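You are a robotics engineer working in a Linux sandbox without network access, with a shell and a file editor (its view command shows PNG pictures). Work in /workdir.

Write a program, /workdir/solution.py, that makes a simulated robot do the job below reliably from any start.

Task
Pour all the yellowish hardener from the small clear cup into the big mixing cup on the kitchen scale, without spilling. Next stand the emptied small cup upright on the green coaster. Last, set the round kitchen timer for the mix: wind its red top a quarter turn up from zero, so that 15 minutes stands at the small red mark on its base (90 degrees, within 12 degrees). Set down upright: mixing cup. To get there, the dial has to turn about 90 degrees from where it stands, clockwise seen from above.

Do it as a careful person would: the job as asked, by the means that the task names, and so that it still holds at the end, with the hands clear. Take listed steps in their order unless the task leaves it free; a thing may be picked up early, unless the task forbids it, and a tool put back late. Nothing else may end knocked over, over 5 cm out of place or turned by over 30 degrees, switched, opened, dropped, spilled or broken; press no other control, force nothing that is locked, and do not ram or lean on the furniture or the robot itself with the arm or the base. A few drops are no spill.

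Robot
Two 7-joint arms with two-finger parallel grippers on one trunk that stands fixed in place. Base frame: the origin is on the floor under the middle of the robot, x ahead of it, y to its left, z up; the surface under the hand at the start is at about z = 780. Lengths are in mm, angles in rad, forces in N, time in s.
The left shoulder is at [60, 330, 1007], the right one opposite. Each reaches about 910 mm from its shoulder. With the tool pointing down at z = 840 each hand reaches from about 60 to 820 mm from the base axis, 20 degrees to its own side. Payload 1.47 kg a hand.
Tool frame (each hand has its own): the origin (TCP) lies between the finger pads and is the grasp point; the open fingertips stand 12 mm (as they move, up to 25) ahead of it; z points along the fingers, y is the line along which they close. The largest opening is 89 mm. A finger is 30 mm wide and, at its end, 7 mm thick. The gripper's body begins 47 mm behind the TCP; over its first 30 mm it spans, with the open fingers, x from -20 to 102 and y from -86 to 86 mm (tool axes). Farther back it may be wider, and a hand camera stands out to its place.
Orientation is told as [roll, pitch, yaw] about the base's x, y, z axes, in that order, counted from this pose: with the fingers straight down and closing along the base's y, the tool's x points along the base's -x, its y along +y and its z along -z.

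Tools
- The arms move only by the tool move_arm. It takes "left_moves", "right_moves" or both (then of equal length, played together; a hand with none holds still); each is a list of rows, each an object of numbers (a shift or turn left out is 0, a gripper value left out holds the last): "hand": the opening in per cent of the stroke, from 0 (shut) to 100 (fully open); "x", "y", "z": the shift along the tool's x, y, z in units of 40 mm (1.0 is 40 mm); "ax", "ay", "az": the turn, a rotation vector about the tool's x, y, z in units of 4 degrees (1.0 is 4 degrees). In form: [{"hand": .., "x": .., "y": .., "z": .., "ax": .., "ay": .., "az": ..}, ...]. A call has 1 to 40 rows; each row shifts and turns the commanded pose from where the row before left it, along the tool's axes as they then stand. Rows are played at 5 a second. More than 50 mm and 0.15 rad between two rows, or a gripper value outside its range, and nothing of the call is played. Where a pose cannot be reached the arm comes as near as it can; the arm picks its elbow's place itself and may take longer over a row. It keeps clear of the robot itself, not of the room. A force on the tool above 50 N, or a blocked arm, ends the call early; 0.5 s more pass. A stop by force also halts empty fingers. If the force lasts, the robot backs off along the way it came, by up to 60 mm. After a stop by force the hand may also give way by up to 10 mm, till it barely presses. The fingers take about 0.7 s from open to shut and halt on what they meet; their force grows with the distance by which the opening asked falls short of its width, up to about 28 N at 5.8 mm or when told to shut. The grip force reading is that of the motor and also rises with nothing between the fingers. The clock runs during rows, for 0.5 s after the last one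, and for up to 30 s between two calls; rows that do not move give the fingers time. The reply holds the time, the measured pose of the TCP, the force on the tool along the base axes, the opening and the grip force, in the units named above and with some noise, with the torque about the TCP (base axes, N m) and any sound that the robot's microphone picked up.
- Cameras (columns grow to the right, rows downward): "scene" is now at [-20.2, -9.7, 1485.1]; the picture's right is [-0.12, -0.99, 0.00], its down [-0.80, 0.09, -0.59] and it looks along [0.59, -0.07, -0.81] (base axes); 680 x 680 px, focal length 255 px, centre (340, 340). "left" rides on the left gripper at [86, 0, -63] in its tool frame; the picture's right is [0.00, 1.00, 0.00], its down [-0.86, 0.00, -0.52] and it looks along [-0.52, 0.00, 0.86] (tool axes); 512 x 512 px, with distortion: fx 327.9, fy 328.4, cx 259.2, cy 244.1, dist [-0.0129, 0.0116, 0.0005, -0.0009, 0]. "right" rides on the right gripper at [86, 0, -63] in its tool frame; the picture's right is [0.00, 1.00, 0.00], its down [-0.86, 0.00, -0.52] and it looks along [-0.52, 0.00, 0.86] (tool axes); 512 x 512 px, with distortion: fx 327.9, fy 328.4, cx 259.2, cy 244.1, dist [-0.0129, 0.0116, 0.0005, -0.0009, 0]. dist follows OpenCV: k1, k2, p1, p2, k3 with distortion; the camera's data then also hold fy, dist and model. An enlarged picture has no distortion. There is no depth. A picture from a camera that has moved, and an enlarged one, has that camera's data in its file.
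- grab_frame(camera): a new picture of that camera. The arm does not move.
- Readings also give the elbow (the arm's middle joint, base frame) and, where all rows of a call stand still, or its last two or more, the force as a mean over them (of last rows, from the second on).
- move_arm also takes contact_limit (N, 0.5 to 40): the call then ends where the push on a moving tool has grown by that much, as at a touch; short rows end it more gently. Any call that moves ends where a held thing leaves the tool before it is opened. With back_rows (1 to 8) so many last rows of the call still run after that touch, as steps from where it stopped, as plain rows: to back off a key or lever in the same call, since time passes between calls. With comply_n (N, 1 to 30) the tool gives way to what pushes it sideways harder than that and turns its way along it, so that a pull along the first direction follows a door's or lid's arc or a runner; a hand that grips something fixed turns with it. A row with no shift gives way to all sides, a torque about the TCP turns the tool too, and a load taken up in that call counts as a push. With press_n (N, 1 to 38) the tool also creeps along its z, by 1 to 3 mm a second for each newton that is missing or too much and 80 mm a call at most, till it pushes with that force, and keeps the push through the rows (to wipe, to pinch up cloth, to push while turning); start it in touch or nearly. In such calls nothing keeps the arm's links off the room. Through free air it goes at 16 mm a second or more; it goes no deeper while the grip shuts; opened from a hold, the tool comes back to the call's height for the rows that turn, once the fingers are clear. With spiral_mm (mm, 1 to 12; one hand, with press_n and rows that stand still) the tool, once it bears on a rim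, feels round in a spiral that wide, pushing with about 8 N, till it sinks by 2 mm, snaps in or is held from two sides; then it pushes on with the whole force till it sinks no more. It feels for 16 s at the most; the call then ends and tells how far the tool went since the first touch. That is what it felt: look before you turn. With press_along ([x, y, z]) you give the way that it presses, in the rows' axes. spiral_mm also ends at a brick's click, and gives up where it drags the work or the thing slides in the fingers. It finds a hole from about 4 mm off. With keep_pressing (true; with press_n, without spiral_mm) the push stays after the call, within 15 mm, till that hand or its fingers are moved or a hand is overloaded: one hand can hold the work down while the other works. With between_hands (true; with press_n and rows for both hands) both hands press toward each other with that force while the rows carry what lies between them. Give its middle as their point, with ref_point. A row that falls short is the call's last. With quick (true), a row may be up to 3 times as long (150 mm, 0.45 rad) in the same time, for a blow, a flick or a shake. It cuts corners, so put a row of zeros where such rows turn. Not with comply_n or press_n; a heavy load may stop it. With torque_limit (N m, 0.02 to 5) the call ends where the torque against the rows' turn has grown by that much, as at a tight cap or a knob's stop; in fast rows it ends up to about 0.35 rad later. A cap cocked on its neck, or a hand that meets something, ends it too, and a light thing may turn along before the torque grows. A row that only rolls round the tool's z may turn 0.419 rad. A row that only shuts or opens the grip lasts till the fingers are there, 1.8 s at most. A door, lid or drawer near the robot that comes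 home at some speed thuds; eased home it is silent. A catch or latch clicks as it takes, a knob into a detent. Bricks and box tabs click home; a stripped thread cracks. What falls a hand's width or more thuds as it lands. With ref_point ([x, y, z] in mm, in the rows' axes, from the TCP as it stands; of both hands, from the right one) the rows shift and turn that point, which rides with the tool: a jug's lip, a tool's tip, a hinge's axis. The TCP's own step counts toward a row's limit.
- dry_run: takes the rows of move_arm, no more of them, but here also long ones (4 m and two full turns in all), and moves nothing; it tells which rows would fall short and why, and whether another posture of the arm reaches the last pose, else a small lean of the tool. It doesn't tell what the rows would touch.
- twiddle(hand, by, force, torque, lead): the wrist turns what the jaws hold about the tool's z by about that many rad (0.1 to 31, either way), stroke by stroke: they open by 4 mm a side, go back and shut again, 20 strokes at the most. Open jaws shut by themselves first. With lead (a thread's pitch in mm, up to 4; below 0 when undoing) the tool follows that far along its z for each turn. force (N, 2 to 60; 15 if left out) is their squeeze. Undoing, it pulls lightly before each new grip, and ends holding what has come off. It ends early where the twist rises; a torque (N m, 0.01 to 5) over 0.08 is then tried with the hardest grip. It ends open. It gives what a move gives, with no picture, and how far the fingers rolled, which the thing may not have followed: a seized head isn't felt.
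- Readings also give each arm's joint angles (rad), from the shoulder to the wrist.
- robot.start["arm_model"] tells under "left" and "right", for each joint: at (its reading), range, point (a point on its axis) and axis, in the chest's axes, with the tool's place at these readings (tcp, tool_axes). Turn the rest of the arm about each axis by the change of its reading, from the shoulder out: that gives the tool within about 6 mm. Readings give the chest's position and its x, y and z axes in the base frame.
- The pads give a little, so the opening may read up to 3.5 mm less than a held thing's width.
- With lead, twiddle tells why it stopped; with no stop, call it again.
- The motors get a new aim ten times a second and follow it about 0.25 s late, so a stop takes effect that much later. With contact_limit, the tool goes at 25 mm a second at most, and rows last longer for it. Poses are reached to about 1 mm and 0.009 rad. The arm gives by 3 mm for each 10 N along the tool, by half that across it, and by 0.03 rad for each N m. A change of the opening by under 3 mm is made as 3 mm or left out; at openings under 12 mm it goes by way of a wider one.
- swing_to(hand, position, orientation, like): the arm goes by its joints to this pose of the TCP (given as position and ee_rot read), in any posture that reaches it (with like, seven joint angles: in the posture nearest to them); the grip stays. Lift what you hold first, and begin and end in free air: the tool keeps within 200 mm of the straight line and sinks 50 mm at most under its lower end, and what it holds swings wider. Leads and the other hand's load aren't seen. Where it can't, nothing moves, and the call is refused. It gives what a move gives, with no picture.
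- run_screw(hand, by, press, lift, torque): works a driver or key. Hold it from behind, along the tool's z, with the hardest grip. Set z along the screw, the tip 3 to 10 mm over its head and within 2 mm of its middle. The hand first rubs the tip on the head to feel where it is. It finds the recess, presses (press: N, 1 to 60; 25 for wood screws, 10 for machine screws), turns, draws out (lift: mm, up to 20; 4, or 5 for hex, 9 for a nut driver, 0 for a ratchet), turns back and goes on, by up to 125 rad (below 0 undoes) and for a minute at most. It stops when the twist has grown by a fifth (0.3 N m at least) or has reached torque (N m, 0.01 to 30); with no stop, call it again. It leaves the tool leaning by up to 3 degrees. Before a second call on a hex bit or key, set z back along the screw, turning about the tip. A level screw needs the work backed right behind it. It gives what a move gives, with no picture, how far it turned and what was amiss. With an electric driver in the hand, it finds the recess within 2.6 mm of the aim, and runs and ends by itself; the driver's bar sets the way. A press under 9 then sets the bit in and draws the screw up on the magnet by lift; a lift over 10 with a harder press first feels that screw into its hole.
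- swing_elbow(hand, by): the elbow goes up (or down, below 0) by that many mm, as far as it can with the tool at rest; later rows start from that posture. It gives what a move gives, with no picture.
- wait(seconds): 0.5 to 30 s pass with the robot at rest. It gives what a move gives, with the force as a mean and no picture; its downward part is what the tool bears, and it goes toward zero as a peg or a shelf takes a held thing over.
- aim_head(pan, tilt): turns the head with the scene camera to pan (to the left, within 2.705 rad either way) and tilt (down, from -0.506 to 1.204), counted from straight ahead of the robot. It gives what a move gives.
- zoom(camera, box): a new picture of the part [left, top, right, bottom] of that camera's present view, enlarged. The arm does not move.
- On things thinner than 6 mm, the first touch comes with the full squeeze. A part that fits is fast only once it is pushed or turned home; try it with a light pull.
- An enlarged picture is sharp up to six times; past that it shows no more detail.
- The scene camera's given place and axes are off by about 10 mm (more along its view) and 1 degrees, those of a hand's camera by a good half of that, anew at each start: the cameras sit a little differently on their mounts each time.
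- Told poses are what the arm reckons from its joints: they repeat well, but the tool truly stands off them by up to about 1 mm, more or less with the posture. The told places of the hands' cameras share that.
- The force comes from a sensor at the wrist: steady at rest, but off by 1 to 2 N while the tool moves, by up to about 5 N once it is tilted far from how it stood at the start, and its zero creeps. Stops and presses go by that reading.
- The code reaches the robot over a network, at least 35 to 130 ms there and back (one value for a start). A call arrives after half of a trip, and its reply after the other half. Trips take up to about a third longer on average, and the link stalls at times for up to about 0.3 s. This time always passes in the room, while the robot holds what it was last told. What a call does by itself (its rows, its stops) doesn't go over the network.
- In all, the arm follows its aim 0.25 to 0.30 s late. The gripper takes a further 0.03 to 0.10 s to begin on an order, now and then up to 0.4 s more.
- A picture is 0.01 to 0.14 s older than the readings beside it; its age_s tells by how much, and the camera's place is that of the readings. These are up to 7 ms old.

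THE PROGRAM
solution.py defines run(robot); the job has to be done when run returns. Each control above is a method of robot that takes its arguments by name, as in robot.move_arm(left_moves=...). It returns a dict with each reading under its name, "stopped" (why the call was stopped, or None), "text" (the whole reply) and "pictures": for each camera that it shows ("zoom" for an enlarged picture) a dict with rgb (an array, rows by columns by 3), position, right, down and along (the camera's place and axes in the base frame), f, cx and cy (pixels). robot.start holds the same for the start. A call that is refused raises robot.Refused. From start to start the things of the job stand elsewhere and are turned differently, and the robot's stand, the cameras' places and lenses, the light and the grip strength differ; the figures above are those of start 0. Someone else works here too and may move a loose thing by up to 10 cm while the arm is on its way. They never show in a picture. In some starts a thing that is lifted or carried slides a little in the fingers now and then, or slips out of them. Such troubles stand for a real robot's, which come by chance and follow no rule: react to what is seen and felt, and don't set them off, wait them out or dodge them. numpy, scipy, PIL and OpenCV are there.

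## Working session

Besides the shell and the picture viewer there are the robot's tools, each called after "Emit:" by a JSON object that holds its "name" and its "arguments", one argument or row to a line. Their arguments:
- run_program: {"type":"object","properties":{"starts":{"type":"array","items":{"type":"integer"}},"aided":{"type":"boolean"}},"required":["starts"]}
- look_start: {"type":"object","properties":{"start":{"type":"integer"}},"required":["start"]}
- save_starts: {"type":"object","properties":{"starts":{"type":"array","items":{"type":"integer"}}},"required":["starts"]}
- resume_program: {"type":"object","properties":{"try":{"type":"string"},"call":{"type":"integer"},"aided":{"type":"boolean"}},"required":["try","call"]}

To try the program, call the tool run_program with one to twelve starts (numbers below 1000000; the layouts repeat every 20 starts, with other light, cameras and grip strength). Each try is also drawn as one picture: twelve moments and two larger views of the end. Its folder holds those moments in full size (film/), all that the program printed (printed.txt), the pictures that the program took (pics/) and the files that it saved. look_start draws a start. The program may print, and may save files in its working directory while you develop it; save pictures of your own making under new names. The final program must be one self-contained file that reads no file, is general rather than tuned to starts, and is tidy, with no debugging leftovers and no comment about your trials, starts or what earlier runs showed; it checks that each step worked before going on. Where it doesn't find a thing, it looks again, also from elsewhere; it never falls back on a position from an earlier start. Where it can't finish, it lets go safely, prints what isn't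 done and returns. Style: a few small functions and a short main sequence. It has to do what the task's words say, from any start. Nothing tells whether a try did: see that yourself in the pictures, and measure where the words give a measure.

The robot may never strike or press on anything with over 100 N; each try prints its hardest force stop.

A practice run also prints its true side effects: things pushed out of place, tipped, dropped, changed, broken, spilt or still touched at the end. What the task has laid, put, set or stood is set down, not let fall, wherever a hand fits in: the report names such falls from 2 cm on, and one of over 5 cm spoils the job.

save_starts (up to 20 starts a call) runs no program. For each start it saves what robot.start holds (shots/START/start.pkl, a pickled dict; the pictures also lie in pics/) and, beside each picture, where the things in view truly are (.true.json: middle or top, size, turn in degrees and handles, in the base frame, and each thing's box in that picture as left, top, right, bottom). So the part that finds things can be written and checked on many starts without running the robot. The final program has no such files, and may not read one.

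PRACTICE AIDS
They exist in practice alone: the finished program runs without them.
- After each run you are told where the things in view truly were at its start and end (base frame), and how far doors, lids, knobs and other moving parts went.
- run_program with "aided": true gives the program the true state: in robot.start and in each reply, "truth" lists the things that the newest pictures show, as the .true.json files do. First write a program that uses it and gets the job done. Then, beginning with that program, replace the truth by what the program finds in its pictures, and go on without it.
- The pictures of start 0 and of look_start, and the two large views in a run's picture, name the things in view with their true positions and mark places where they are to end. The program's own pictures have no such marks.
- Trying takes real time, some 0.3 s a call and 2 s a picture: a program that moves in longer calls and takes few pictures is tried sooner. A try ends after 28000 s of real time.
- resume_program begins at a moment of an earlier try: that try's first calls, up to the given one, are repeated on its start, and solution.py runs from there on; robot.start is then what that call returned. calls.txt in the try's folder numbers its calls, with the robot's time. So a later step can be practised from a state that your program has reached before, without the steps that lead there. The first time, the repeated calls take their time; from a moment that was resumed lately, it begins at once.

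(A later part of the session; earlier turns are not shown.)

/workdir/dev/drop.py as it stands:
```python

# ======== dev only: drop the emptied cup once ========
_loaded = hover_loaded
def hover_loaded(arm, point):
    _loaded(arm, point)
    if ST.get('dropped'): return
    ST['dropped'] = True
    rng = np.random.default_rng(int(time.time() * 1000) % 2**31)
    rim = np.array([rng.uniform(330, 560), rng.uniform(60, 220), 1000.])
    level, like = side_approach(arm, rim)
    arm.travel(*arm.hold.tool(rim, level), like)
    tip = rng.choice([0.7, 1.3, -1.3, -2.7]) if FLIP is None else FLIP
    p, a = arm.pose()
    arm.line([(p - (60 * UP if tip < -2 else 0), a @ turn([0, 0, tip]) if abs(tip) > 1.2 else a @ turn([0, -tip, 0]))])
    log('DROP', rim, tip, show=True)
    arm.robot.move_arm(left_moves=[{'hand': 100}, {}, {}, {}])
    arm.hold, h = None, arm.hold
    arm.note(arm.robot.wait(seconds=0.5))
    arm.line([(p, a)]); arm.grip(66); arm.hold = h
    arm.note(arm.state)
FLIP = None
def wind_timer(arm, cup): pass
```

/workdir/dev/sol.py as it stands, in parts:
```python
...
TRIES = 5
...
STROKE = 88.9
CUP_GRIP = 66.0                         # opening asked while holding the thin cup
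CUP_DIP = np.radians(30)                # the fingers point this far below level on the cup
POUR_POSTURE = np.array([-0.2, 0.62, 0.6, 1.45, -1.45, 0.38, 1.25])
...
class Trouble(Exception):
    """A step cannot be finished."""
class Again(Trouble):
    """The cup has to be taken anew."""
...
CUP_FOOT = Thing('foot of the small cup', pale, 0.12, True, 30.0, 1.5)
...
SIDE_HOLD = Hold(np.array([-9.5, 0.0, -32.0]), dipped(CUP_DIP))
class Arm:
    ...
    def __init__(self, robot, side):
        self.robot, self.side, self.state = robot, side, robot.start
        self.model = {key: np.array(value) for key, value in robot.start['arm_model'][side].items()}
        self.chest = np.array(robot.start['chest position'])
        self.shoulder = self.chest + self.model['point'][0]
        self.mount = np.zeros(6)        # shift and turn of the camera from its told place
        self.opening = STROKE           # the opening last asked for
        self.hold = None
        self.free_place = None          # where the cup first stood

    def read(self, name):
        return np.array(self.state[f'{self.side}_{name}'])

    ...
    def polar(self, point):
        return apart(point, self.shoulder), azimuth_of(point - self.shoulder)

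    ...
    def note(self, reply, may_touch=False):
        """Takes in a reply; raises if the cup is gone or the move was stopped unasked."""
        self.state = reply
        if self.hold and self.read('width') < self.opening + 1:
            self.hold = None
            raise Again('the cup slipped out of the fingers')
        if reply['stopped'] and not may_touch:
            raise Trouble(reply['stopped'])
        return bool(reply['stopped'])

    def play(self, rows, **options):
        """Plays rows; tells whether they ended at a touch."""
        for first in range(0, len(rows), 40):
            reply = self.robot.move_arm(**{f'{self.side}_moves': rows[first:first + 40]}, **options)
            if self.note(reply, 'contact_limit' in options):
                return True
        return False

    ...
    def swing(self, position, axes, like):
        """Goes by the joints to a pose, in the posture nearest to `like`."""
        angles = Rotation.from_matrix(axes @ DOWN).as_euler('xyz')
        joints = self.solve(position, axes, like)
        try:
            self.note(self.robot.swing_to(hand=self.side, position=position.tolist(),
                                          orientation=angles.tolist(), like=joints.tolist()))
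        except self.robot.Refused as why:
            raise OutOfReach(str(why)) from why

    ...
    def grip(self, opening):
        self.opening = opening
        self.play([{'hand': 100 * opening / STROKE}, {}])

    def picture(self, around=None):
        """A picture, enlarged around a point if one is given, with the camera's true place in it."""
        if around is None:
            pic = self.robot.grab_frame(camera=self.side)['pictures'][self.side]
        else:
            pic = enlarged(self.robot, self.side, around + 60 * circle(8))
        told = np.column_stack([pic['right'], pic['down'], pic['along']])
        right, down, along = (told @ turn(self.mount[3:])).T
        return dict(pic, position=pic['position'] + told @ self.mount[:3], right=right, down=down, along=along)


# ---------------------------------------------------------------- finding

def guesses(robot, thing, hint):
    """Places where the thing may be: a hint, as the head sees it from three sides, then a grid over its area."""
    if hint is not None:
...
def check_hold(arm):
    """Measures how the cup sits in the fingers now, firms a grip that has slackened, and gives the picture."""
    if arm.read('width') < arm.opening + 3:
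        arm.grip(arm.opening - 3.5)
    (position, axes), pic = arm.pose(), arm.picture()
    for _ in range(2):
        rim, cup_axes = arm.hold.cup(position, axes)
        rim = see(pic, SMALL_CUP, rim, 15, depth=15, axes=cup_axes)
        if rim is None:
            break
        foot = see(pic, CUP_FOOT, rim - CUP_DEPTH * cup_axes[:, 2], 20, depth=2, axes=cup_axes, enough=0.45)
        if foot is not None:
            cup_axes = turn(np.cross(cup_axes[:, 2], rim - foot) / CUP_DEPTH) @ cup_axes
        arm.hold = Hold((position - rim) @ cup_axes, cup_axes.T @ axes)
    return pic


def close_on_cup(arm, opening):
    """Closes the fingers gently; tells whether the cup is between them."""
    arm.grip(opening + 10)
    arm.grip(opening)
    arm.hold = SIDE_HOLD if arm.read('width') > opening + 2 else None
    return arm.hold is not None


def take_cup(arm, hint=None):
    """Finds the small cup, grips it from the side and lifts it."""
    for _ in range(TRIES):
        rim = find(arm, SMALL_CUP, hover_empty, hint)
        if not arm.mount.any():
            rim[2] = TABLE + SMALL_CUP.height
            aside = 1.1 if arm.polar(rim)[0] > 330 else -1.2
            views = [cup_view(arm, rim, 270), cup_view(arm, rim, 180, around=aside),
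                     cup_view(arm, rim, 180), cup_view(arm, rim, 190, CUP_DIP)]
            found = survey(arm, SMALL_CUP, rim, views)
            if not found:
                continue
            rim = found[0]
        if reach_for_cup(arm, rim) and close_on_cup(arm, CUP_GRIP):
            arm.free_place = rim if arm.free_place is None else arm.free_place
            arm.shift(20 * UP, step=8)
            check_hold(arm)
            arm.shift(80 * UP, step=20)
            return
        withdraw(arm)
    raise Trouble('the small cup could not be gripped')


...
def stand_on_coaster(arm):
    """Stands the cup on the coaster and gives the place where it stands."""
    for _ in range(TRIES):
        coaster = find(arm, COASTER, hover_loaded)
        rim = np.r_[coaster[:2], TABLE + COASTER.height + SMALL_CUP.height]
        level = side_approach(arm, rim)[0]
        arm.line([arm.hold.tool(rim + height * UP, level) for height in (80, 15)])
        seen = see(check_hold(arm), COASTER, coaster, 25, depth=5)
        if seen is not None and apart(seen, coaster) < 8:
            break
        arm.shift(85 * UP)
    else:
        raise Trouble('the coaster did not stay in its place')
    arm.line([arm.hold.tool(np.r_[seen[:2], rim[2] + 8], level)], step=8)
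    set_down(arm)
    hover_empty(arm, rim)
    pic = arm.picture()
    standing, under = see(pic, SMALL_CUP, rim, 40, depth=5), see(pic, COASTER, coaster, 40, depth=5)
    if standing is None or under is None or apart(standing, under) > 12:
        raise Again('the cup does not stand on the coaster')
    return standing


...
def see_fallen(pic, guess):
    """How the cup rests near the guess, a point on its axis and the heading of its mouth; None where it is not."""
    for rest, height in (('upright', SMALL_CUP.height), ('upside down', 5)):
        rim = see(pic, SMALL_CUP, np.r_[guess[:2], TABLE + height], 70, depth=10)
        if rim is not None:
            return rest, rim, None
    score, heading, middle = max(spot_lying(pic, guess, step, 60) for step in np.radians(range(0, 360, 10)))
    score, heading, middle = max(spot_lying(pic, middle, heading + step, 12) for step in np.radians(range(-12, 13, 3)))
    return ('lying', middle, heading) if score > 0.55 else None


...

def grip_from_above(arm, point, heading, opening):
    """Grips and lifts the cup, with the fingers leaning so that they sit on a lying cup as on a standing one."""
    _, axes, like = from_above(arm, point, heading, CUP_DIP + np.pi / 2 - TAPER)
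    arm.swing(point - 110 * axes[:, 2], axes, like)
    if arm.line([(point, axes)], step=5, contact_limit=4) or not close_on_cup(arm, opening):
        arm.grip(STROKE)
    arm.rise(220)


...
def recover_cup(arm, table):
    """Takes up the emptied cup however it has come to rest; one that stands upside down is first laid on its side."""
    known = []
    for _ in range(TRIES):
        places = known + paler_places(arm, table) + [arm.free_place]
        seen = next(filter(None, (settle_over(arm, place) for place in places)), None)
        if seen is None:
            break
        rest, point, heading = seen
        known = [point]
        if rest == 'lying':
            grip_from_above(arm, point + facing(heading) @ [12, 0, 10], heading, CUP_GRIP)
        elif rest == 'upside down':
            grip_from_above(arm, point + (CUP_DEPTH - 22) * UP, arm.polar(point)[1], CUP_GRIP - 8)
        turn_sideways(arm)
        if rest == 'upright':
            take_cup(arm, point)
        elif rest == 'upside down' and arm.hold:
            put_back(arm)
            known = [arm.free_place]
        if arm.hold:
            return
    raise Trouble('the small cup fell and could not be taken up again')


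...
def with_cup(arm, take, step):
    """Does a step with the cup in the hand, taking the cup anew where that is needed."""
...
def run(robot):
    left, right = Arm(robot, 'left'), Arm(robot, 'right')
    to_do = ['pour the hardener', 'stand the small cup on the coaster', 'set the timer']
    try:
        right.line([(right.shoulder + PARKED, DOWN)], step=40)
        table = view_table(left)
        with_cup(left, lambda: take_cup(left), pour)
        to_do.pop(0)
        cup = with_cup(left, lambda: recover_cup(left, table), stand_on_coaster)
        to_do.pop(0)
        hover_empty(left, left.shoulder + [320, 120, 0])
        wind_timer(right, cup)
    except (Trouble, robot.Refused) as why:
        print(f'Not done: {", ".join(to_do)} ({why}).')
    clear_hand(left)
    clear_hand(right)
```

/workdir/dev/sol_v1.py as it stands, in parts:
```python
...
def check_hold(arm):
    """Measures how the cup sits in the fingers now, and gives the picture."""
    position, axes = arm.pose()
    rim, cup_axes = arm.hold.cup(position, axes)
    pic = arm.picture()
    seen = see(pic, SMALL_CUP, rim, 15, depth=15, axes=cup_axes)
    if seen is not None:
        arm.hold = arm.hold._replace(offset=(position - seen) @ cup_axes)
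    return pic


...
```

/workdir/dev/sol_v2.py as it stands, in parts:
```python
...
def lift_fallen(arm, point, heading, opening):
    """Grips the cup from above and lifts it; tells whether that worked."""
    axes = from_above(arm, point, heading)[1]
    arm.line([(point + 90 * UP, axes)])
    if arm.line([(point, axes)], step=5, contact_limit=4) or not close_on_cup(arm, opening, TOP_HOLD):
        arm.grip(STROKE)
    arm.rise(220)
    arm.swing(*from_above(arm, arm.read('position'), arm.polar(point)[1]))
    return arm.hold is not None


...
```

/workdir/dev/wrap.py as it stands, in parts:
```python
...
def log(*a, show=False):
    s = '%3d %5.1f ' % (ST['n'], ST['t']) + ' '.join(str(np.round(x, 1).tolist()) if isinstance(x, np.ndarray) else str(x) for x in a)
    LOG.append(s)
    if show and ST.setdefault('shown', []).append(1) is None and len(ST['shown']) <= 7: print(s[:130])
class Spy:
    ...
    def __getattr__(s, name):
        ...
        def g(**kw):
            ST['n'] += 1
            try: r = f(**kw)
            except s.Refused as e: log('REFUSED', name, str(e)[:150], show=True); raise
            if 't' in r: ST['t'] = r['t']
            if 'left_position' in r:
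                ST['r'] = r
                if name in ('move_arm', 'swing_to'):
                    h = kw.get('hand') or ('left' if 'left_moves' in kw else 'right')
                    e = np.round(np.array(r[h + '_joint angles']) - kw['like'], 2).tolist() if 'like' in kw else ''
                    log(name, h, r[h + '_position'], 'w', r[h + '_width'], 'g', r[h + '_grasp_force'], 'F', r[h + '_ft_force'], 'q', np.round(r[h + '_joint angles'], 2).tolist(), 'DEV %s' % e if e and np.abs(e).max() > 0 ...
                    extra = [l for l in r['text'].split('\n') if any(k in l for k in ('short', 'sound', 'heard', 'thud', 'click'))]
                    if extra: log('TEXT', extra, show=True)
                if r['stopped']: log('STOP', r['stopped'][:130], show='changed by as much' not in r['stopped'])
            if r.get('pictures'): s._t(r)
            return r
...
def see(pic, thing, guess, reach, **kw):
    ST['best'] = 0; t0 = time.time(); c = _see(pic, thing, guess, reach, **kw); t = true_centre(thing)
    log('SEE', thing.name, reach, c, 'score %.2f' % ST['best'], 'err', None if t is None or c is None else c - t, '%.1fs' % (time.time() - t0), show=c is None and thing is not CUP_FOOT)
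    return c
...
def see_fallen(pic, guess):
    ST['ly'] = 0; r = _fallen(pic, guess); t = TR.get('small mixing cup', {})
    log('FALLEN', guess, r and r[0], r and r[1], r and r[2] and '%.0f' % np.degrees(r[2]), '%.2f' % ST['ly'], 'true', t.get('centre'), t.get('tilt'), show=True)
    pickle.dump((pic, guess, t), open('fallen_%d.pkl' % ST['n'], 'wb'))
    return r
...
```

```bash
cd /workdir && grep -v "SEE small cup 70\|HEAD\|SEE foot" runs/019_start5/log.txt | cut -c1-170 | awk '$1>=60' | sed 's/ left / /; s/swing_to/sw/; s/move_arm/mv/' | grep -v "^ *[0-9]* *[0-9.]* sw .* w 88" | head -120
```

```text
 60  62.7 mv [786.9, 134.5, 1064.1] w 70.4 g 10.2 F [-0.4, 0.6, -1.0] q [0.24, 0.54, 0.25, 1.61, -2.14, 1.0, 0.7] 
 61  62.7 SEE small cup 15 [802.0, 97.9, 1064.9] score 0.66 err [2.0, -39.1, -47.1] 0.2s
 61  62.7 SEE small cup 15 [802.0, 97.9, 1064.9] score 0.72 err [2.0, -39.1, -47.1] 0.2s
 61  62.7 HOLD [-17.4, -0.9, -35.5] [0.9, 7.4, -0.0] true [1.9, 0.1, 13.2] 90
 62  66.7 mv [781.1, 105.3, 1079.4] w 70.4 g 11.4 F [-0.3, 0.4, -1.0] q [0.37, 0.58, 0.16, 1.62, -2.3, 1.14, 0.35] 
 63  66.7 SEE small cup 15 [790.1, 70.2, 1058.3] score 0.72 err [-3.9, -37.8, -86.7] 0.2s
 63  66.7 SEE small cup 15 [789.9, 70.3, 1058.2] score 0.86 err [-4.1, -37.7, -86.8] 0.2s
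 63  66.7 HOLD [-11.1, 0.8, -40.3] [1.4, 7.1, -0.0] true [1.4, 0.3, 13.2] 120
 65  76.0 SEE small cup 15 [790.0, 70.4, 1058.2] score 0.84 err [-4.0, -37.6, -86.8] 0.2s
 65  76.0 SEE small cup 15 [790.1, 70.4, 1058.2] score 0.85 err [-3.9, -37.6, -86.8] 0.2s
 65  76.0 HOLD [-11.2, 0.8, -40.3] [1.5, 7.2, -0.0] true [1.4, 0.3, 13.2] 120
 65  76.0 LIQUID 0.000
 66  84.1 mv [789.4, 138.0, 1124.3] w 70.4 g 10.9 F [-0.3, 0.2, -0.7] q [-0.17, 0.45, 0.49, 1.52, -1.52, 0.26, 1.43] 
 70  86.7 sw [723.1, 150.0, 1093.7] w 70.4 g 10.7 F [-0.2, -0.1, -0.5] q [-0.34, 0.33, 0.48, 1.75, -1.57, -0.18, 1.31] 
 71  88.0 sw [641.9, 170.6, 1058.5] w 70.4 g 10.6 F [-0.2, 0.1, -0.6] q [-0.47, 0.29, 0.43, 1.9, -1.72, -0.61, 1.2] 
 72  89.2 sw [546.3, 195.3, 1019.7] w 69.6 g 9.8 F [-0.2, -0.1, -1.2] q [-0.59, 0.31, 0.38, 2.04, -1.85, -0.97, 0.96] 
 73  90.6 sw [447.7, 219.5, 985.1] w 66.0 g 1.2 F [-0.3, -0.1, -0.4] q [-0.66, 0.34, 0.34, 2.18, -2.03, -1.21, 0.73] 
 73  90.6 STOP stopped (left hand): the held thing the tool; the commanded pose is now the measured one
 74  92.0 mv [447.6, 219.4, 985.2] w 88.8 g 0.0 F [-0.2, 0.1, -0.3] q [-0.66, 0.34, 0.34, 2.18, -2.03, -1.21, 0.73] 
 74  92.0 TEXT ['heard: thud']
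 75  92.8 mv [447.2, 219.6, 999.9] w 88.8 g 0.0 F [-0.6, -0.2, -0.6] q [-0.66, 0.3, 0.34, 2.16, -2.04, -1.23, 0.77] 
 91 108.2 FALLEN [333.0, 171.0, 820.0] None None None 0.34 true [513.0, 289.0, 817.0] 82
 93 110.7 FALLEN [549.0, 336.0, 820.0] lying [512.0, 289.0, 815.3] 40 0.81 true [513.0, 289.0, 817.0] 82
 95 113.3 FALLEN [512.0, 289.0, 815.3] lying [514.0, 287.0, 815.3] 40 0.90 true [513.0, 289.0, 817.0] 82
 97 120.8 mv [523.1, 293.9, 824.7] w 88.8 g 0.1 F [-0.1, 0.4, -0.1] q [-0.06, 0.41, 0.03, 1.92, 0.26, 1.15, 0.52] 
 98 122.0 mv [523.2, 294.1, 825.0] w 76.4 g 1.2 F [-0.2, 0.5, 0.5] q [-0.06, 0.4, 0.03, 1.92, 0.26, 1.15, 0.52] 
 99 123.8 mv [523.4, 294.3, 826.0] w 73.2 g 17.1 F [0.8, 0.3, 2.8] q [-0.06, 0.41, 0.03, 1.92, 0.26, 1.16, 0.52] 
100 125.8 mv [522.6, 295.2, 998.1] w 72.4 g 14.4 F [0.0, 0.0, -0.6] q [-0.07, 0.23, 0.02, 1.66, 0.24, 1.59, 0.61] 
101 127.3 sw [399.6, 200.1, 1106.8] w 72.4 g 14.8 F [-0.1, 0.6, -0.4] q [0.37, -0.38, 0.0, 2.01, -0.0, 1.51, 0.37] 
102 128.5 sw [487.2, 242.2, 1123.8] w 72.4 g 14.7 F [-0.3, 0.2, -0.1] q [0.24, -0.34, 0.06, 2.02, -0.2, 1.22, 0.44] 
103 129.6 sw [555.6, 274.4, 1157.7] w 72.4 g 14.4 F [-0.4, -0.2, -0.6] q [0.17, -0.31, 0.07, 2.04, -0.42, 0.93, 0.52] 
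104 130.7 sw [605.9, 286.8, 1195.6] w 72.4 g 15.0 F [-0.2, 0.1, -0.7] q [0.03, -0.28, 0.14, 2.05, -0.61, 0.64, 0.57] 
105 131.9 sw [636.5, 277.9, 1223.5] w 72.4 g 14.7 F [0.0, -0.1, -0.4] q [-0.04, -0.25, 0.14, 2.06, -0.83, 0.35, 0.65] 
106 133.0 sw [646.7, 253.6, 1234.6] w 72.4 g 14.3 F [-0.9, 0.2, -0.5] q [-0.18, -0.22, 0.2, 2.08, -1.0, 0.06, 0.69] 
107 134.2 sw [636.4, 221.1, 1223.1] w 72.4 g 14.7 F [-0.5, -0.1, -0.6] q [-0.21, -0.19, 0.19, 2.12, -1.14, -0.23, 0.68] 
108 135.3 sw [604.8, 193.3, 1194.4] w 72.4 g 14.5 F [-0.5, 0.0, -0.8] q [-0.38, -0.16, 0.27, 2.12, -1.43, -0.53, 0.84] 
109 136.5 sw [551.7, 178.5, 1158.3] w 72.4 g 14.7 F [-0.6, -0.3, -0.5] q [-0.39, -0.12, 0.22, 2.12, -1.67, -0.8, 0.94] 
110 137.6 sw [481.1, 179.8, 1125.0] w 72.4 g 14.9 F [-0.4, -0.1, -0.9] q [-0.57, -0.09, 0.33, 2.14, -1.85, -1.11, 0.99] 
111 138.8 sw [400.3, 200.1, 1107.2] w 72.4 g 15.0 F [-0.6, 0.3, -0.4] q [-0.59, -0.06, 0.28, 2.15, -2.06, -1.4, 1.06] DEV [0.16, 0.0, -0.16, -0.0, -0.01, 0.01,
115 141.2 sw [351.7, 223.3, 1052.3] w 72.4 g 14.5 F [-0.1, 0.0, -0.5] q [-0.61, 0.03, 0.24, 2.26, -2.21, -1.46, 0.8] 
116 142.3 sw [299.5, 246.0, 997.9] w 72.4 g 15.0 F [-0.3, 0.1, -0.4] q [-0.63, 0.13, 0.21, 2.35, -2.39, -1.46, 0.55] 
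117 143.4 sw [244.1, 269.6, 947.6] w 72.4 g 14.8 F [-0.2, 0.0, -0.7] q [-0.66, 0.24, 0.18, 2.43, -2.58, -1.41, 0.33] 
118 143.4 SEE small cup 15 [238.9, 258.5, 977.0] score 0.83 err [-2.1, -2.5, -6.0] 0.3s
118 143.4 SEE small cup 15 [239.0, 258.7, 977.2] score 0.89 err [-2.0, -2.3, -5.8] 0.2s
118 143.4 HOLD [-12.2, 0.4, -29.5] [0.2, -0.3, -0.0] true [-4.6, -0.6, 13.2] 2
119 145.4 sw [339.9, 216.2, 933.7] w 72.4 g 14.5 F [-0.4, -0.2, -0.5] q [-0.55, 0.27, 0.23, 2.35, -2.29, -1.22, 0.48] 
120 147.1 sw [434.5, 160.9, 943.4] w 71.2 g 14.4 F [-0.3, -0.3, -0.4] q [-0.45, 0.3, 0.28, 2.25, -2.01, -1.04, 0.65] 
121 148.4 sw [518.8, 106.4, 970.5] w 71.2 g 14.4 F [-0.2, 0.1, -0.6] q [-0.36, 0.33, 0.34, 2.16, -1.72, -0.85, 0.82] 
122 152.5 mv [518.7, 107.4, 970.3] w 71.2 g 14.6 F [0.0, 0.0, -0.7] q [-0.3, 0.32, 0.28, 2.16, -1.71, -0.86, 2.12] 
122 152.5 DROP [523.4, 95.7, 1000.0] -1.3
123 154.1 mv [518.7, 106.8, 970.7] w 88.8 g 0.0 F [0.1, -0.1, -0.7] q [-0.3, 0.32, 0.28, 2.16, -1.71, -0.86, 2.12] 
125 159.2 mv [519.0, 107.2, 970.3] w 88.8 g 0.1 F [-0.3, -0.3, -0.6] q [-0.38, 0.33, 0.36, 2.17, -1.71, -0.85, 0.81] 
126 160.8 mv [519.0, 107.4, 970.3] w 66.0 g 0.0 F [-0.1, -0.2, -0.3] q [-0.38, 0.33, 0.36, 2.17, -1.72, -0.85, 0.8] 
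127 162.0 mv [519.0, 107.4, 970.3] w 88.8 g 0.1 F [-0.3, -0.2, -0.6] q [-0.38, 0.33, 0.36, 2.17, -1.72, -0.85, 0.8] 
128 163.0 mv [518.3, 106.3, 1000.6] w 88.8 g 0.0 F [-0.4, -0.1, -0.5] q [-0.37, 0.27, 0.36, 2.12, -1.78, -0.87, 0.94] 
143 177.2 FALLEN [309.0, 171.0, 820.0] lying [286.0, 132.0, 815.3] 210 0.97 true [289.0, 133.0, 815.0] 85
145 181.0 FALLEN [286.0, 132.0, 815.3] lying [287.0, 131.0, 815.3] 210 0.93 true [289.0, 133.0, 815.0] 85
147 188.4 mv [276.0, 125.3, 824.9] w 88.8 g 0.2 F [0.0, 0.0, 0.0] q [0.64, -0.34, 0.35, 2.86, -0.51, 0.63, -1.23] 
148 189.6 mv [276.0, 125.3, 825.0] w 76.4 g 1.1 F [0.2, 0.0, -0.2] q [0.64, -0.34, 0.35, 2.87, -0.51, 0.63, -1.23] 
149 191.4 mv [277.0, 124.9, 825.4] w 72.8 g 16.3 F [-0.1, 0.7, 0.0] q [0.64, -0.34, 0.34, 2.86, -0.51, 0.63, -1.24] 
150 193.4 mv [277.0, 124.9, 999.6] w 72.8 g 15.9 F [0.2, 0.6, -0.2] q [0.78, -0.68, 0.22, 2.58, -0.28, 1.21, -1.57] 
151 196.3 sw [395.0, 194.8, 1103.1] w 65.2 g 0.0 F [-0.2, 0.5, 0.3] q [0.35, -0.37, 0.02, 2.01, 0.02, 1.52, 0.26] 
151 196.3 TEXT ['heard: thud']
151 196.3 STOP stopped (left hand): the held thing the tool; the commanded pose is now the measured one
152 197.5 mv [395.1, 194.6, 1103.2] w 88.8 g 0.1 F [-0.2, 0.4, 0.2] q [0.35, -0.37, 0.02, 2.01, 0.02, 1.52, 0.26] 
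156 200.9 MOVED small mixing cup [289.0, 133.0, 815.0] [635.0, 236.0, 818.0] tilt 85
159 202.6 FALLEN [333.0, 171.0, 820.0] None None None 0.34 true [635.0, 236.0, 818.0] 85
161 205.6 FALLEN [651.0, 267.0, 820.0] lying [630.0, 234.0, 815.3] 183 0.76 true [635.0, 236.0, 818.0] 85
163 210.5 FALLEN [630.0, 234.0, 815.3] lying [634.0, 234.0, 815.3] 180 0.81 true [635.0, 236.0, 818.0] 85
165 218.4 mv [622.0, 234.5, 824.8] w 88.8 g 0.1 F [-0.3, 0.3, -0.2] q [0.16, 0.35, -0.01, 2.19, -0.3, 0.21, -2.71] 
166 219.6 mv [621.9, 234.4, 824.9] w 76.4 g 1.7 F [-0.3, 0.1, -0.1] q [0.16, 0.35, -0.01, 2.19, -0.3, 0.21, -2.71] 
167 221.4 mv [621.6, 234.5, 825.3] w 73.6 g 17.2 F [-0.5, 0.0, 2.0] q [0.16, 0.35, -0.01, 2.19, -0.3, 0.21, -2.7] 
168 223.4 mv [622.2, 234.3, 1000.0] w 73.6 g 17.1 F [-0.2, 0.5, -0.4] q [0.09, 0.06, 0.1, 2.02, -0.13, 0.68, -2.87] 
169 227.8 sw [399.7, 199.5, 1107.2] w 73.6 g 17.0 F [0.1, 0.5, -0.4] q [0.36, -0.38, 0.0, 2.01, 0.0, 1.51, 0.36] 
170 229.0 sw [486.5, 241.8, 1124.0] w 73.6 g 16.9 F [-0.2, 0.3, -0.7] q [0.28, -0.34, 0.02, 2.02, -0.22, 1.22, 0.44] 
171 230.1 sw [555.8, 273.3, 1158.0] w 73.6 g 16.9 F [-0.1, 0.4, -0.7] q [0.16, -0.31, 0.07, 2.04, -0.42, 0.92, 0.51] 
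172 231.2 sw [605.9, 286.1, 1194.9] w 73.6 g 16.9 F [-0.4, 0.4, -0.8] q [0.03, -0.28, 0.13, 2.05, -0.61, 0.63, 0.57] 
173 232.4 sw [636.6, 277.9, 1223.8] w 72.8 g 14.8 F [0.0, 0.6, -0.5] q [-0.04, -0.25, 0.14, 2.06, -0.83, 0.35, 0.64] 
174 233.5 sw [647.0, 252.6, 1233.8] w 72.8 g 15.5 F [-0.3, 0.2, -0.6] q [-0.2, -0.22, 0.23, 2.08, -1.02, 0.05, 0.72] 
175 234.7 sw [636.8, 220.5, 1223.3] w 72.8 g 15.8 F [-0.3, -0.1, -0.8] q [-0.31, -0.19, 0.28, 2.12, -1.14, -0.25, 0.7] 
176 235.8 sw [604.9, 194.0, 1195.0] w 72.8 g 15.7 F [0.0, 0.3, -0.9] q [-0.39, -0.16, 0.28, 2.11, -1.44, -0.52, 0.85] 
177 236.9 sw [552.1, 177.5, 1158.0] w 72.8 g 15.5 F [-0.5, 0.0, -1.0] q [-0.39, -0.12, 0.23, 2.12, -1.65, -0.8, 0.92] 
178 238.1 sw [480.9, 180.0, 1124.6] w 72.8 g 16.0 F [-0.1, 0.1, -0.7] q [-0.6, -0.09, 0.36, 2.14, -1.85, -1.11, 0.99] 
179 239.2 sw [399.9, 200.0, 1106.9] w 72.8 g 15.4 F [0.1, 0.0, -0.8] q [-0.62, -0.06, 0.31, 2.15, -2.06, -1.4, 1.06] 
183 241.7 sw [351.9, 222.5, 1052.0] w 72.8 g 15.9 F [0.1, 0.1, -0.2] q [-0.64, 0.03, 0.28, 2.26, -2.21, -1.46, 0.8] 
184 243.1 sw [299.6, 246.1, 998.1] w 64.0 g 0.1 F [-0.4, -0.1, -0.1] q [-0.66, 0.13, 0.24, 2.36, -2.39, -1.46, 0.55] 
184 243.1 TEXT ['heard: thud']
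184 243.1 STOP stopped (left hand): the held thing the tool; the commanded pose is now the measured one
185 244.3 mv [299.8, 246.3, 997.9] w 88.8 g 0.0 F [-0.5, -0.1, -0.2] q [-0.66, 0.13, 0.24, 2.36, -2.39, -1.46, 0.55] 
201 259.9 FALLEN [333.0, 171.0, 820.0] None None None 0.33 true [92.0, -211.0, 775.0] 85
203 262.0 FALLEN [243.0, 168.0, 820.0] None None None 0.51 true [92.0, -211.0, 775.0] 85
205 264.6 FALLEN [438.0, 186.0, 820.0] None None None 0.40 true [92.0, -211.0, 775.0] 85
207 267.8 FALLEN [678.0, 96.0, 820.0] None None None 0.50 true [92.0, -211.0, 775.0] 85
209 271.2 FALLEN [421.8, 157.1, 869.0] None None None 0.41 true [92.0, -211.0, 775.0] 85
209 271.2 END
```

```bash
cd /workdir/dev && python3 - <<'E'
s=open('sol.py').read()
def rep(a,b,cnt=1):
    global s
    assert s.count(a)==cnt,(a,s.count(a))
    s=s.replace(a,b)
def between(a,b,new):
    global s
    i=s.index(a); j=s.index(b,i); s=s[:i]+new+s[j:]
rep("CUP_GRIP = 66.0                         # opening asked while holding the thin cup\n",
    "FIRM, LIGHT = 4.5, 1.1                  # least pinch (opening read less opening asked) on the full and the empty cup\n")
rep("        self.hold = None\n        self.free_place","        self.pinch = FIRM\n        self.hold = None\n        self.free_place")
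rep("""        if self.hold and self.read('width') < self.opening + 1:
            self.hold = None
            raise Again('the cup slipped out of the fingers')
        if reply['stopped'] and not may_touch:
            raise Trouble(reply['stopped'])
""","""        if self.hold and not self.pinch_cup():
            raise Again('the cup slipped out of the fingers')
        if reply['stopped'] and not may_touch:
            raise (Again if 'left the tool' in reply['stopped'] else Trouble)(reply['stopped'])
""")
rep("""        self.play([{'hand': 100 * opening / STROKE}, {}])
""","""        self.play([{'hand': 100 * opening / STROKE}, {}])

    def pinch_cup(self):
        \"\"\"Closes in small steps while the pinch is too weak; tells whether the cup is between the fingers.\"\"\"
        hold, self.hold = self.hold or SIDE_HOLD, None
        while self.read('width') < self.opening + self.pinch:
            if self.opening < 50:
                return False
            self.grip(min(self.opening - 3.3, 76))
        self.hold = hold
        return True

    def ease_grip(self):
        \"\"\"Holds the emptied cup lightly: squeezed hard, a light cone jumps out of the fingers once it slides.\"\"\"
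        self.pinch = LIGHT
        self.grip(self.opening + 1.5 * (self.read('width') - self.opening - 2))
""")
rep("""    \"\"\"Measures how the cup sits in the fingers now, firms a grip that has slackened, and gives the picture.\"\"\"
    if arm.read('width') < arm.opening + 3:
        arm.grip(arm.opening - 3.5)
""","""    \"\"\"Measures how the cup sits in the fingers now, and gives the picture.\"\"\"
""")
between("def close_on_cup","def take_cup","")
rep("close_on_cup(arm, CUP_GRIP)","arm.pinch_cup()")
rep("def grip_from_above(arm, point, heading, opening):","def grip_from_above(arm, point, heading):")
rep("not close_on_cup(arm, opening)","not arm.pinch_cup()")
rep(", heading, CUP_GRIP)",", heading)")
rep(", arm.polar(point)[1], CUP_GRIP - 8)",", arm.polar(point)[1])")
rep("""        with_cup(left, lambda: take_cup(left), pour)
        to_do.pop(0)
""","""        with_cup(left, lambda: take_cup(left), pour)
        to_do.pop(0)
""")
rep("""    \"\"\"Stands the cup on the coaster and gives the place where it stands.\"\"\"
""","""    \"\"\"Stands the cup on the coaster and gives the place where it stands.\"\"\"
    if arm.pinch == FIRM:
        arm.ease_grip()
""")
rep("""    known = []
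    for _ in range(TRIES):
        places""","""    known, arm.pinch = [], LIGHT
    for _ in range(TRIES):
        places""")
open('sol.py','w').write(s)
s=open('drop.py').read()
s=s.replace("rng.choice([0.7, 1.3, -1.3, -2.7])","rng.choice([0.7, -1.3, -2.7, -2.7])")
open('drop.py','w').write(s)
s=open('wrap.py').read()
s=s.replace("show=c is None and thing is not CUP_FOOT","show=c is None and thing is not CUP_FOOT and reach != 70").replace("t.get('centre'), t.get('tilt'), show=True)\n    pickle","t.get('centre'), t.get('tilt'), show=bool(r) and r[0] != ST.get('rest')); ST['rest'] = r and r[0]\n    pickle")
s=s.replace("if extra: log('TEXT', extra, show=True)","if extra: log('TEXT', extra, show='thud' not in extra[0])")
s=s.replace("log('STOP', r['stopped'][:130]","log('STOP', r['stopped'][:52]")
open('wrap.py','w').write(s)
E
cat sol.py wrap.py drop.py > ../solution.py; python3 -c "import sol"; grep -n "CUP_GRIP" sol.py
```

```text
(no output)
```

Emit:
{"name": "run_program", "arguments": {
  "starts": [5,7,8,13,14,18],
  "aided": true
}}

```text
start 5: the program ran to its end; ended at 118 s after 97 calls; force stops 0; side effects: cup small was dropped, not set down; picture: runs/020_start5/film.png
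truly, at the start (base frame, mm): small mixing cup middle [423.0, 158.0, 825.0], turned -161.0 degrees; mixing cup middle [799.0, 85.0, 882.0], turned 75.0 degrees; resin coaster middle [234.0, 184.0, 784.0], turned 180.0 degrees; dial middle [283.0, -405.0, 828.0], turned to 0.0 degrees (shut 0.0, open 355.0)
truly, at the end (base frame, mm): small mixing cup middle [778.0, 78.0, 865.0], turned 148.0 degrees; mixing cup middle [799.0, 85.0, 882.0], turned 75.0 degrees; resin coaster middle [234.0, 184.0, 784.0], turned 180.0 degrees; dial middle [283.0, -405.0, 828.0], turned to 0.0 degrees (shut 0.0, open 355.0); funnel middle [650.0, 340.0, 846.0], turned 110.0 degrees; power key middle [719.0, 104.0, 801.0], slid to -0.0 (shut 0.0, open 2.0); tare key middle [736.0, 26.0, 801.0], slid to -0.0 (shut 0.0, open 2.0); kitchen timer middle [283.0, -405.0, 797.0], turned 50.0 degrees; kitchen scale middle [792.0, 79.0, 792.0], turned -78.0 degrees; masking tape middle [640.0, 480.0, 796.0], turned -90.0 degrees; glove box middle [597.0, -206.0, 812.0], turned -98.0 degrees
truly, parts that move: dial turns from 0 (shut) to 355 (open) degrees: 0 at the start, 0 to 0 on the way, 0 at the end; power key slides from 0 (shut) to 2 (open) mm: -0 at the start, -0 to -0 on the way, -0 at the end; tare key slides from 0 (shut) to 2 (open) mm: -0 at the start, -0 to -0 on the way, -0 at the end
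Once more: the cup slipped out of the fingers.
Not done: stand the small cup on the coaster, set the timer (the small cup fell and could not be taken up again).
slides 0

start 7: the program ran to its end; ended at 117 s after 94 calls; force stops 0; side effects: cup small was dropped, not set down; picture: runs/020_start7/film.png
truly, at the start (base frame, mm): small mixing cup middle [223.0, 207.0, 825.0], turned -1.0 degrees; mixing cup middle [799.0, 135.0, 882.0], turned 75.0 degrees; resin coaster middle [255.0, -90.0, 784.0], turned -40.0 degrees; dial middle [393.0, -126.0, 828.0], turned to 0.0 degrees (shut 0.0, open 355.0)
truly, at the end (base frame, mm): small mixing cup middle [790.0, 121.0, 864.0], turned 99.0 degrees; mixing cup middle [799.0, 135.0, 882.0], turned 75.0 degrees; resin coaster middle [255.0, -90.0, 784.0], turned -40.0 degrees; dial middle [393.0, -126.0, 828.0], turned to 0.0 degrees (shut 0.0, open 355.0); masking tape middle [640.0, 530.0, 796.0], turned -90.0 degrees; funnel middle [650.0, 390.0, 846.0], turned 110.0 degrees; filled coaster mould middle [820.0, 400.0, 790.0], turned -90.0 degrees; filled coaster mould middle [900.0, 540.0, 790.0], turned -90.0 degrees; resin canister cap middle [960.0, 400.0, 794.0], turned -70.0 degrees; power key middle [719.0, 154.0, 801.0], slid to -0.0 (shut 0.0, open 2.0)
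truly, parts that move: dial turns from 0 (shut) to 355 (open) degrees: 0 at the start, 0 to 0 on the way, 0 at the end; power key slides from 0 (shut) to 2 (open) mm: -0 at the start, -0 to -0 on the way, -0 at the end; tare key slides from 0 (shut) to 2 (open) mm: -0 at the start, -0 to -0 on the way, -0 at the end
Once more: the cup slipped out of the fingers.
 92 115.2 FALLEN [645.0, 519.0, 820.0] upside down [635.5, 528.7, 792.4] None 0.00 true [790.0, 121.0, 864.0] 2
Not done: stand the small cup on the coaster, set the timer (the left hand cannot reach [677. 542. 960.]).
slides 0

start 8: the program ran to its end; ended at 119 s after 95 calls; force stops 0; side effects: cup small was dropped, not set down; picture: runs/020_start8/film.png
truly, at the start (base frame, mm): small mixing cup middle [394.0, 91.0, 825.0], turned 2.0 degrees; mixing cup middle [849.0, 135.0, 882.0], turned 75.0 degrees; resin coaster middle [288.0, -52.0, 784.0], turned 90.0 degrees; dial middle [438.0, -171.0, 828.0], turned to 0.0 degrees (shut 0.0, open 355.0); kitchen timer middle [438.0, -171.0, 797.0], turned -45.0 degrees
truly, at the end (base frame, mm): small mixing cup middle [860.0, 155.0, 865.0], turned -179.0 degrees; mixing cup middle [849.0, 135.0, 882.0], turned 75.0 degrees; resin coaster middle [288.0, -52.0, 784.0], turned 90.0 degrees; dial middle [438.0, -171.0, 828.0], turned to 0.0 degrees (shut 0.0, open 355.0); kitchen timer middle [438.0, -171.0, 797.0], turned -45.0 degrees; glove box middle [647.0, -156.0, 812.0], turned -98.0 degrees; power key middle [769.0, 154.0, 801.0], slid to -0.0 (shut 0.0, open 2.0); tare key middle [786.0, 76.0, 801.0], slid to -0.0 (shut 0.0, open 2.0)
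truly, parts that move: dial turns from 0 (shut) to 355 (open) degrees: 0 at the start, 0 to 0 on the way, 0 at the end; power key slides from 0 (shut) to 2 (open) mm: -0 at the start, -0 to -0 on the way, -0 at the end; tare key slides from 0 (shut) to 2 (open) mm: -0 at the start, -0 to -0 on the way, -0 at the end
Once more: the cup slipped out of the fingers.
Not done: stand the small cup on the coaster, set the timer (the small cup fell and could not be taken up again).
slides 0

start 13: the program ran to its end; ended at 125 s after 98 calls; force stops 0; side effects: cup small tipped; cup small was dropped, not set down; picture: runs/020_start13/film.png
truly, at the start (base frame, mm): small mixing cup middle [374.0, 223.0, 825.0], turned 131.0 degrees; mixing cup middle [849.0, 135.0, 882.0], turned 75.0 degrees; resin coaster middle [355.0, -55.0, 784.0], turned 51.0 degrees; dial middle [360.0, -253.0, 828.0], turned to 0.0 degrees (shut 0.0, open 355.0)
truly, at the end (base frame, mm): small mixing cup middle [850.0, 138.0, 843.0], turned 166.0 degrees; mixing cup middle [849.0, 135.0, 882.0], turned 75.0 degrees; resin coaster middle [355.0, -55.0, 784.0], turned 51.0 degrees; dial middle [360.0, -253.0, 828.0], turned to 0.0 degrees (shut 0.0, open 355.0); funnel middle [700.0, 390.0, 846.0], turned 110.0 degrees; kitchen timer middle [360.0, -253.0, 797.0], turned -90.0 degrees; power key middle [769.0, 154.0, 801.0], slid to -0.0 (shut 0.0, open 2.0)
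truly, parts that move: dial turns from 0 (shut) to 355 (open) degrees: 0 at the start, 0 to 0 on the way, 0 at the end; power key slides from 0 (shut) to 2 (open) mm: -0 at the start, -0 to -0 on the way, -0 at the end; tare key slides from 0 (shut) to 2 (open) mm: -0 at the start, -0 to -0 on the way, -0 at the end
Once more: the cup slipped out of the fingers.
Not done: stand the small cup on the coaster, set the timer (the small cup fell and could not be taken up again).
slides 0

start 14: the program ran to its end; ended at 114 s after 92 calls; force stops 0; side effects: cup small tipped; cup small was dropped, not set down; picture: runs/020_start14/film.png
truly, at the start (base frame, mm): small mixing cup middle [294.0, 164.0, 825.0], turned -72.0 degrees; mixing cup middle [799.0, 135.0, 882.0], turned 75.0 degrees; resin coaster middle [439.0, -33.0, 784.0], turned -124.0 degrees; dial middle [304.0, -99.0, 828.0], turned to 0.0 degrees (shut 0.0, open 355.0)
truly, at the end (base frame, mm): small mixing cup middle [795.0, 134.0, 857.0], turned -58.0 degrees; mixing cup middle [799.0, 135.0, 882.0], turned 75.0 degrees; resin coaster middle [439.0, -33.0, 784.0], turned -124.0 degrees; dial middle [304.0, -99.0, 828.0], turned to 0.0 degrees (shut 0.0, open 355.0); kitchen timer middle [304.0, -99.0, 797.0], turned -95.0 degrees
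truly, parts that move: dial turns from 0 (shut) to 355 (open) degrees: 0 at the start, 0 to 0 on the way, 0 at the end; power key slides from 0 (shut) to 2 (open) mm: -0 at the start, -0 to -0 on the way, -0 at the end; tare key slides from 0 (shut) to 2 (open) mm: -0 at the start, -0 to -0 on the way, -0 at the end
Once more: the cup slipped out of the fingers.
Not done: stand the small cup on the coaster, set the timer (the small cup fell and could not be taken up again).
slides 0

start 18: the program ran to its end; ended at 193 s after 149 calls; force stops 0; side effects: cup small tipped; cup small was dropped, not set down; picture: runs/020_start18/film.png
truly, at the start (base frame, mm): small mixing cup middle [375.0, 300.0, 825.0], turned -63.0 degrees; mixing cup middle [799.0, 185.0, 882.0], turned 75.0 degrees; resin coaster middle [283.0, 144.0, 784.0], turned -130.0 degrees; dial middle [419.0, -177.0, 828.0], turned to 0.0 degrees (shut 0.0, open 355.0)
truly, at the end (base frame, mm): small mixing cup middle [799.0, 189.0, 840.0], turned 14.0 degrees; mixing cup middle [799.0, 185.0, 882.0], turned 75.0 degrees; resin coaster middle [283.0, 144.0, 784.0], turned -130.0 degrees; dial middle [419.0, -177.0, 828.0], turned to 0.0 degrees (shut 0.0, open 355.0); funnel middle [650.0, 440.0, 846.0], turned 110.0 degrees; masking tape middle [640.0, 580.0, 796.0], turned -90.0 degrees; kitchen timer middle [419.0, -177.0, 797.0], turned 174.0 degrees; tare key middle [736.0, 126.0, 801.0], slid to -0.0 (shut 0.0, open 2.0)
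truly, parts that move: dial turns from 0 (shut) to 355 (open) degrees: 0 at the start, 0 to 0 on the way, 0 at the end; power key slides from 0 (shut) to 2 (open) mm: -0 at the start, -0 to -0 on the way, -0 at the end; tare key slides from 0 (shut) to 2 (open) mm: -0 at the start, -0 to -0 on the way, -0 at the end
Once more: the cup slipped out of the fingers.
 95 119.8 FALLEN [612.0, 471.0, 820.0] lying [573.0, 504.0, 815.3] 169 0.56 true [799.0, 189.0, 840.0] 85
Not done: stand the small cup on the coaster, set the timer (the small cup fell and could not be taken up again).
slides 0
```

```bash
cd /workdir && for s in 5 8; do grep -v "SEE\|HEAD" runs/020_start$s/log.txt | cut -c1-100 | grep -B8 -A12 "LIQUID" | tail -14;  grep -v "SEE\|HEAD" runs/020_start$s/log.txt | cut -c1-100 | grep  " w 7[0-9]" | head -6; done; grep -n "hand" runs/020_start5/calls.txt | cut -c1-150 | sed -n 1,14p
```

```text
 67  77.5 HOLD [-10.8, 0.5, -32.1] [1.6, 1.3, -0.0] true [-4.7, 0.2, 15.4] 119
 67  77.5 LIQUID 0.000
 68  85.5 move_arm left [789.9, 137.6, 1132.0] w 71.2 g 12.8 F [-0.4, 0.0, -1.1] q [-0.26, 0.47, 0.6
 69  87.1 move_arm left [789.6, 137.8, 1132.8] w 70.4 g 0.1 F [-0.2, 0.3, -0.5] q [-0.26, 0.47, 0.64
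 69  87.1 TEXT ['heard: thud']
 70  88.1 move_arm left [789.6, 137.8, 1132.8] w 67.2 g 0.1 F [-0.3, 0.1, -0.5] q [-0.26, 0.47, 0.64
 71  89.1 move_arm left [789.6, 137.8, 1132.8] w 64.4 g 0.0 F [0.0, 0.5, -0.7] q [-0.26, 0.47, 0.64,
 72  90.1 move_arm left [789.6, 137.8, 1132.8] w 60.4 g 0.0 F [-0.2, 0.3, -0.7] q [-0.26, 0.47, 0.64
 73  91.7 move_arm left [789.6, 137.8, 1132.8] w 57.2 g 0.1 F [-0.2, 0.0, -0.4] q [-0.26, 0.47, 0.64
 74  92.7 move_arm left [789.6, 137.9, 1132.7] w 54.4 g 0.1 F [-0.3, 0.3, -0.4] q [-0.26, 0.47, 0.64
 75  93.7 move_arm left [789.6, 137.9, 1132.8] w 51.2 g 0.0 F [-0.4, 0.4, -0.5] q [-0.26, 0.47, 0.64
 76  94.8 move_arm left [789.6, 137.9, 1132.8] w 47.2 g 0.0 F [-0.3, 0.2, -0.6] q [-0.26, 0.47, 0.64
 77  96.2 move_arm left [789.6, 137.9, 1132.7] w 88.8 g 0.2 F [0.1, 0.1, -0.5] q [-0.26, 0.47, 0.64,
 78  98.1 swing_to left [755.1, 223.9, 1161.6] w 88.8 g 0.0 F [-0.1, 0.2, -0.1] q [-0.23, 0.28, 0.55
 40  34.7 move_arm left [420.1, 166.5, 836.4] w 76.0 g 0.0 F [-0.4, -0.3, 0.0] q [-0.66, 0.64, 0.39,
 41  35.7 move_arm left [420.1, 166.5, 836.5] w 74.4 g 3.3 F [-0.3, 0.0, 0.1] q [-0.66, 0.64, 0.39, 
 42  36.9 move_arm left [420.0, 166.7, 836.8] w 72.8 g 9.4 F [-0.3, 0.0, 0.9] q [-0.66, 0.64, 0.39, 
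 43  38.1 move_arm left [420.1, 166.4, 837.1] w 72.0 g 15.4 F [0.1, 0.1, 3.0] q [-0.66, 0.64, 0.39, 
 44  39.3 move_arm left [420.2, 165.9, 856.4] w 71.6 g 15.7 F [-0.2, -0.2, -1.4] q [-0.65, 0.57, 0.4
 46  41.7 move_arm left [420.0, 165.9, 936.1] w 71.6 g 15.2 F [-0.2, 0.2, -1.8] q [-0.64, 0.32, 0.42
 67  78.8 HOLD [-12.9, 1.1, -30.1] [0.6, -0.1, 0.0] true [-4.7, -0.2, 15.4] 120
 67  78.8 LIQUID 0.000
 68  86.8 move_arm left [837.4, 187.5, 1134.7] w 72.4 g 13.9 F [0.2, 0.4, -0.7] q [-0.28, 0.64, 0.7,
 69  88.3 move_arm left [837.4, 187.3, 1134.7] w 72.4 g 0.0 F [0.0, 0.0, -0.4] q [-0.27, 0.63, 0.7, 
 69  88.3 TEXT ['heard: thud, thud']
 70  89.4 move_arm left [837.4, 187.3, 1134.6] w 69.7 g 0.0 F [0.0, 0.1, -0.4] q [-0.27, 0.63, 0.7, 
 71  90.4 move_arm left [837.4, 187.2, 1134.6] w 66.4 g 0.1 F [0.0, 0.1, -0.5] q [-0.27, 0.63, 0.7, 
 72  91.5 move_arm left [837.4, 187.2, 1134.6] w 62.5 g 0.1 F [0.1, 0.0, -0.4] q [-0.27, 0.63, 0.7, 
 73  92.5 move_arm left [837.4, 187.2, 1134.6] w 59.6 g 0.1 F [0.0, 0.0, -0.3] q [-0.27, 0.63, 0.7, 
 74  93.5 move_arm left [837.4, 187.2, 1134.6] w 56.3 g 0.1 F [0.0, 0.0, -0.4] q [-0.27, 0.63, 0.7, 
 75  95.1 move_arm left [837.4, 187.2, 1134.6] w 52.4 g 0.0 F [0.0, 0.1, -0.4] q [-0.27, 0.63, 0.7, 
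 76  96.1 move_arm left [837.4, 187.2, 1134.6] w 49.7 g 0.0 F [-0.1, 0.0, -0.3] q [-0.27, 0.63, 0.7,
 77  97.3 move_arm left [837.4, 187.2, 1134.6] w 88.7 g 0.1 F [0.0, -0.1, -0.4] q [-0.27, 0.63, 0.7,
 78  98.5 swing_to left [782.3, 244.1, 1159.3] w 88.7 g 0.0 F [0.3, 0.0, -0.2] q [-0.23, 0.4, 0.57, 
 40  36.0 move_arm left [395.2, 100.6, 836.7] w 76.0 g 0.2 F [-0.4, -0.2, 0.5] q [-0.48, 0.64, 0.41,
 41  37.1 move_arm left [395.2, 100.7, 836.8] w 74.9 g 4.2 F [-0.3, 0.2, 1.1] q [-0.48, 0.63, 0.41, 
 42  38.3 move_arm left [395.3, 101.1, 836.8] w 73.6 g 8.6 F [-0.2, 0.4, 1.6] q [-0.48, 0.63, 0.41, 
 43  39.3 move_arm left [395.4, 100.5, 837.0] w 72.4 g 14.8 F [-0.2, 0.3, 0.6] q [-0.48, 0.63, 0.41,
 44  40.6 move_arm left [395.2, 100.5, 856.2] w 72.4 g 14.7 F [-0.1, 0.0, -0.8] q [-0.47, 0.57, 0.41
 46  42.8 move_arm left [394.8, 101.0, 936.0] w 72.4 g 14.6 F [-0.4, -0.1, -0.6] q [-0.46, 0.32, 0.4
```

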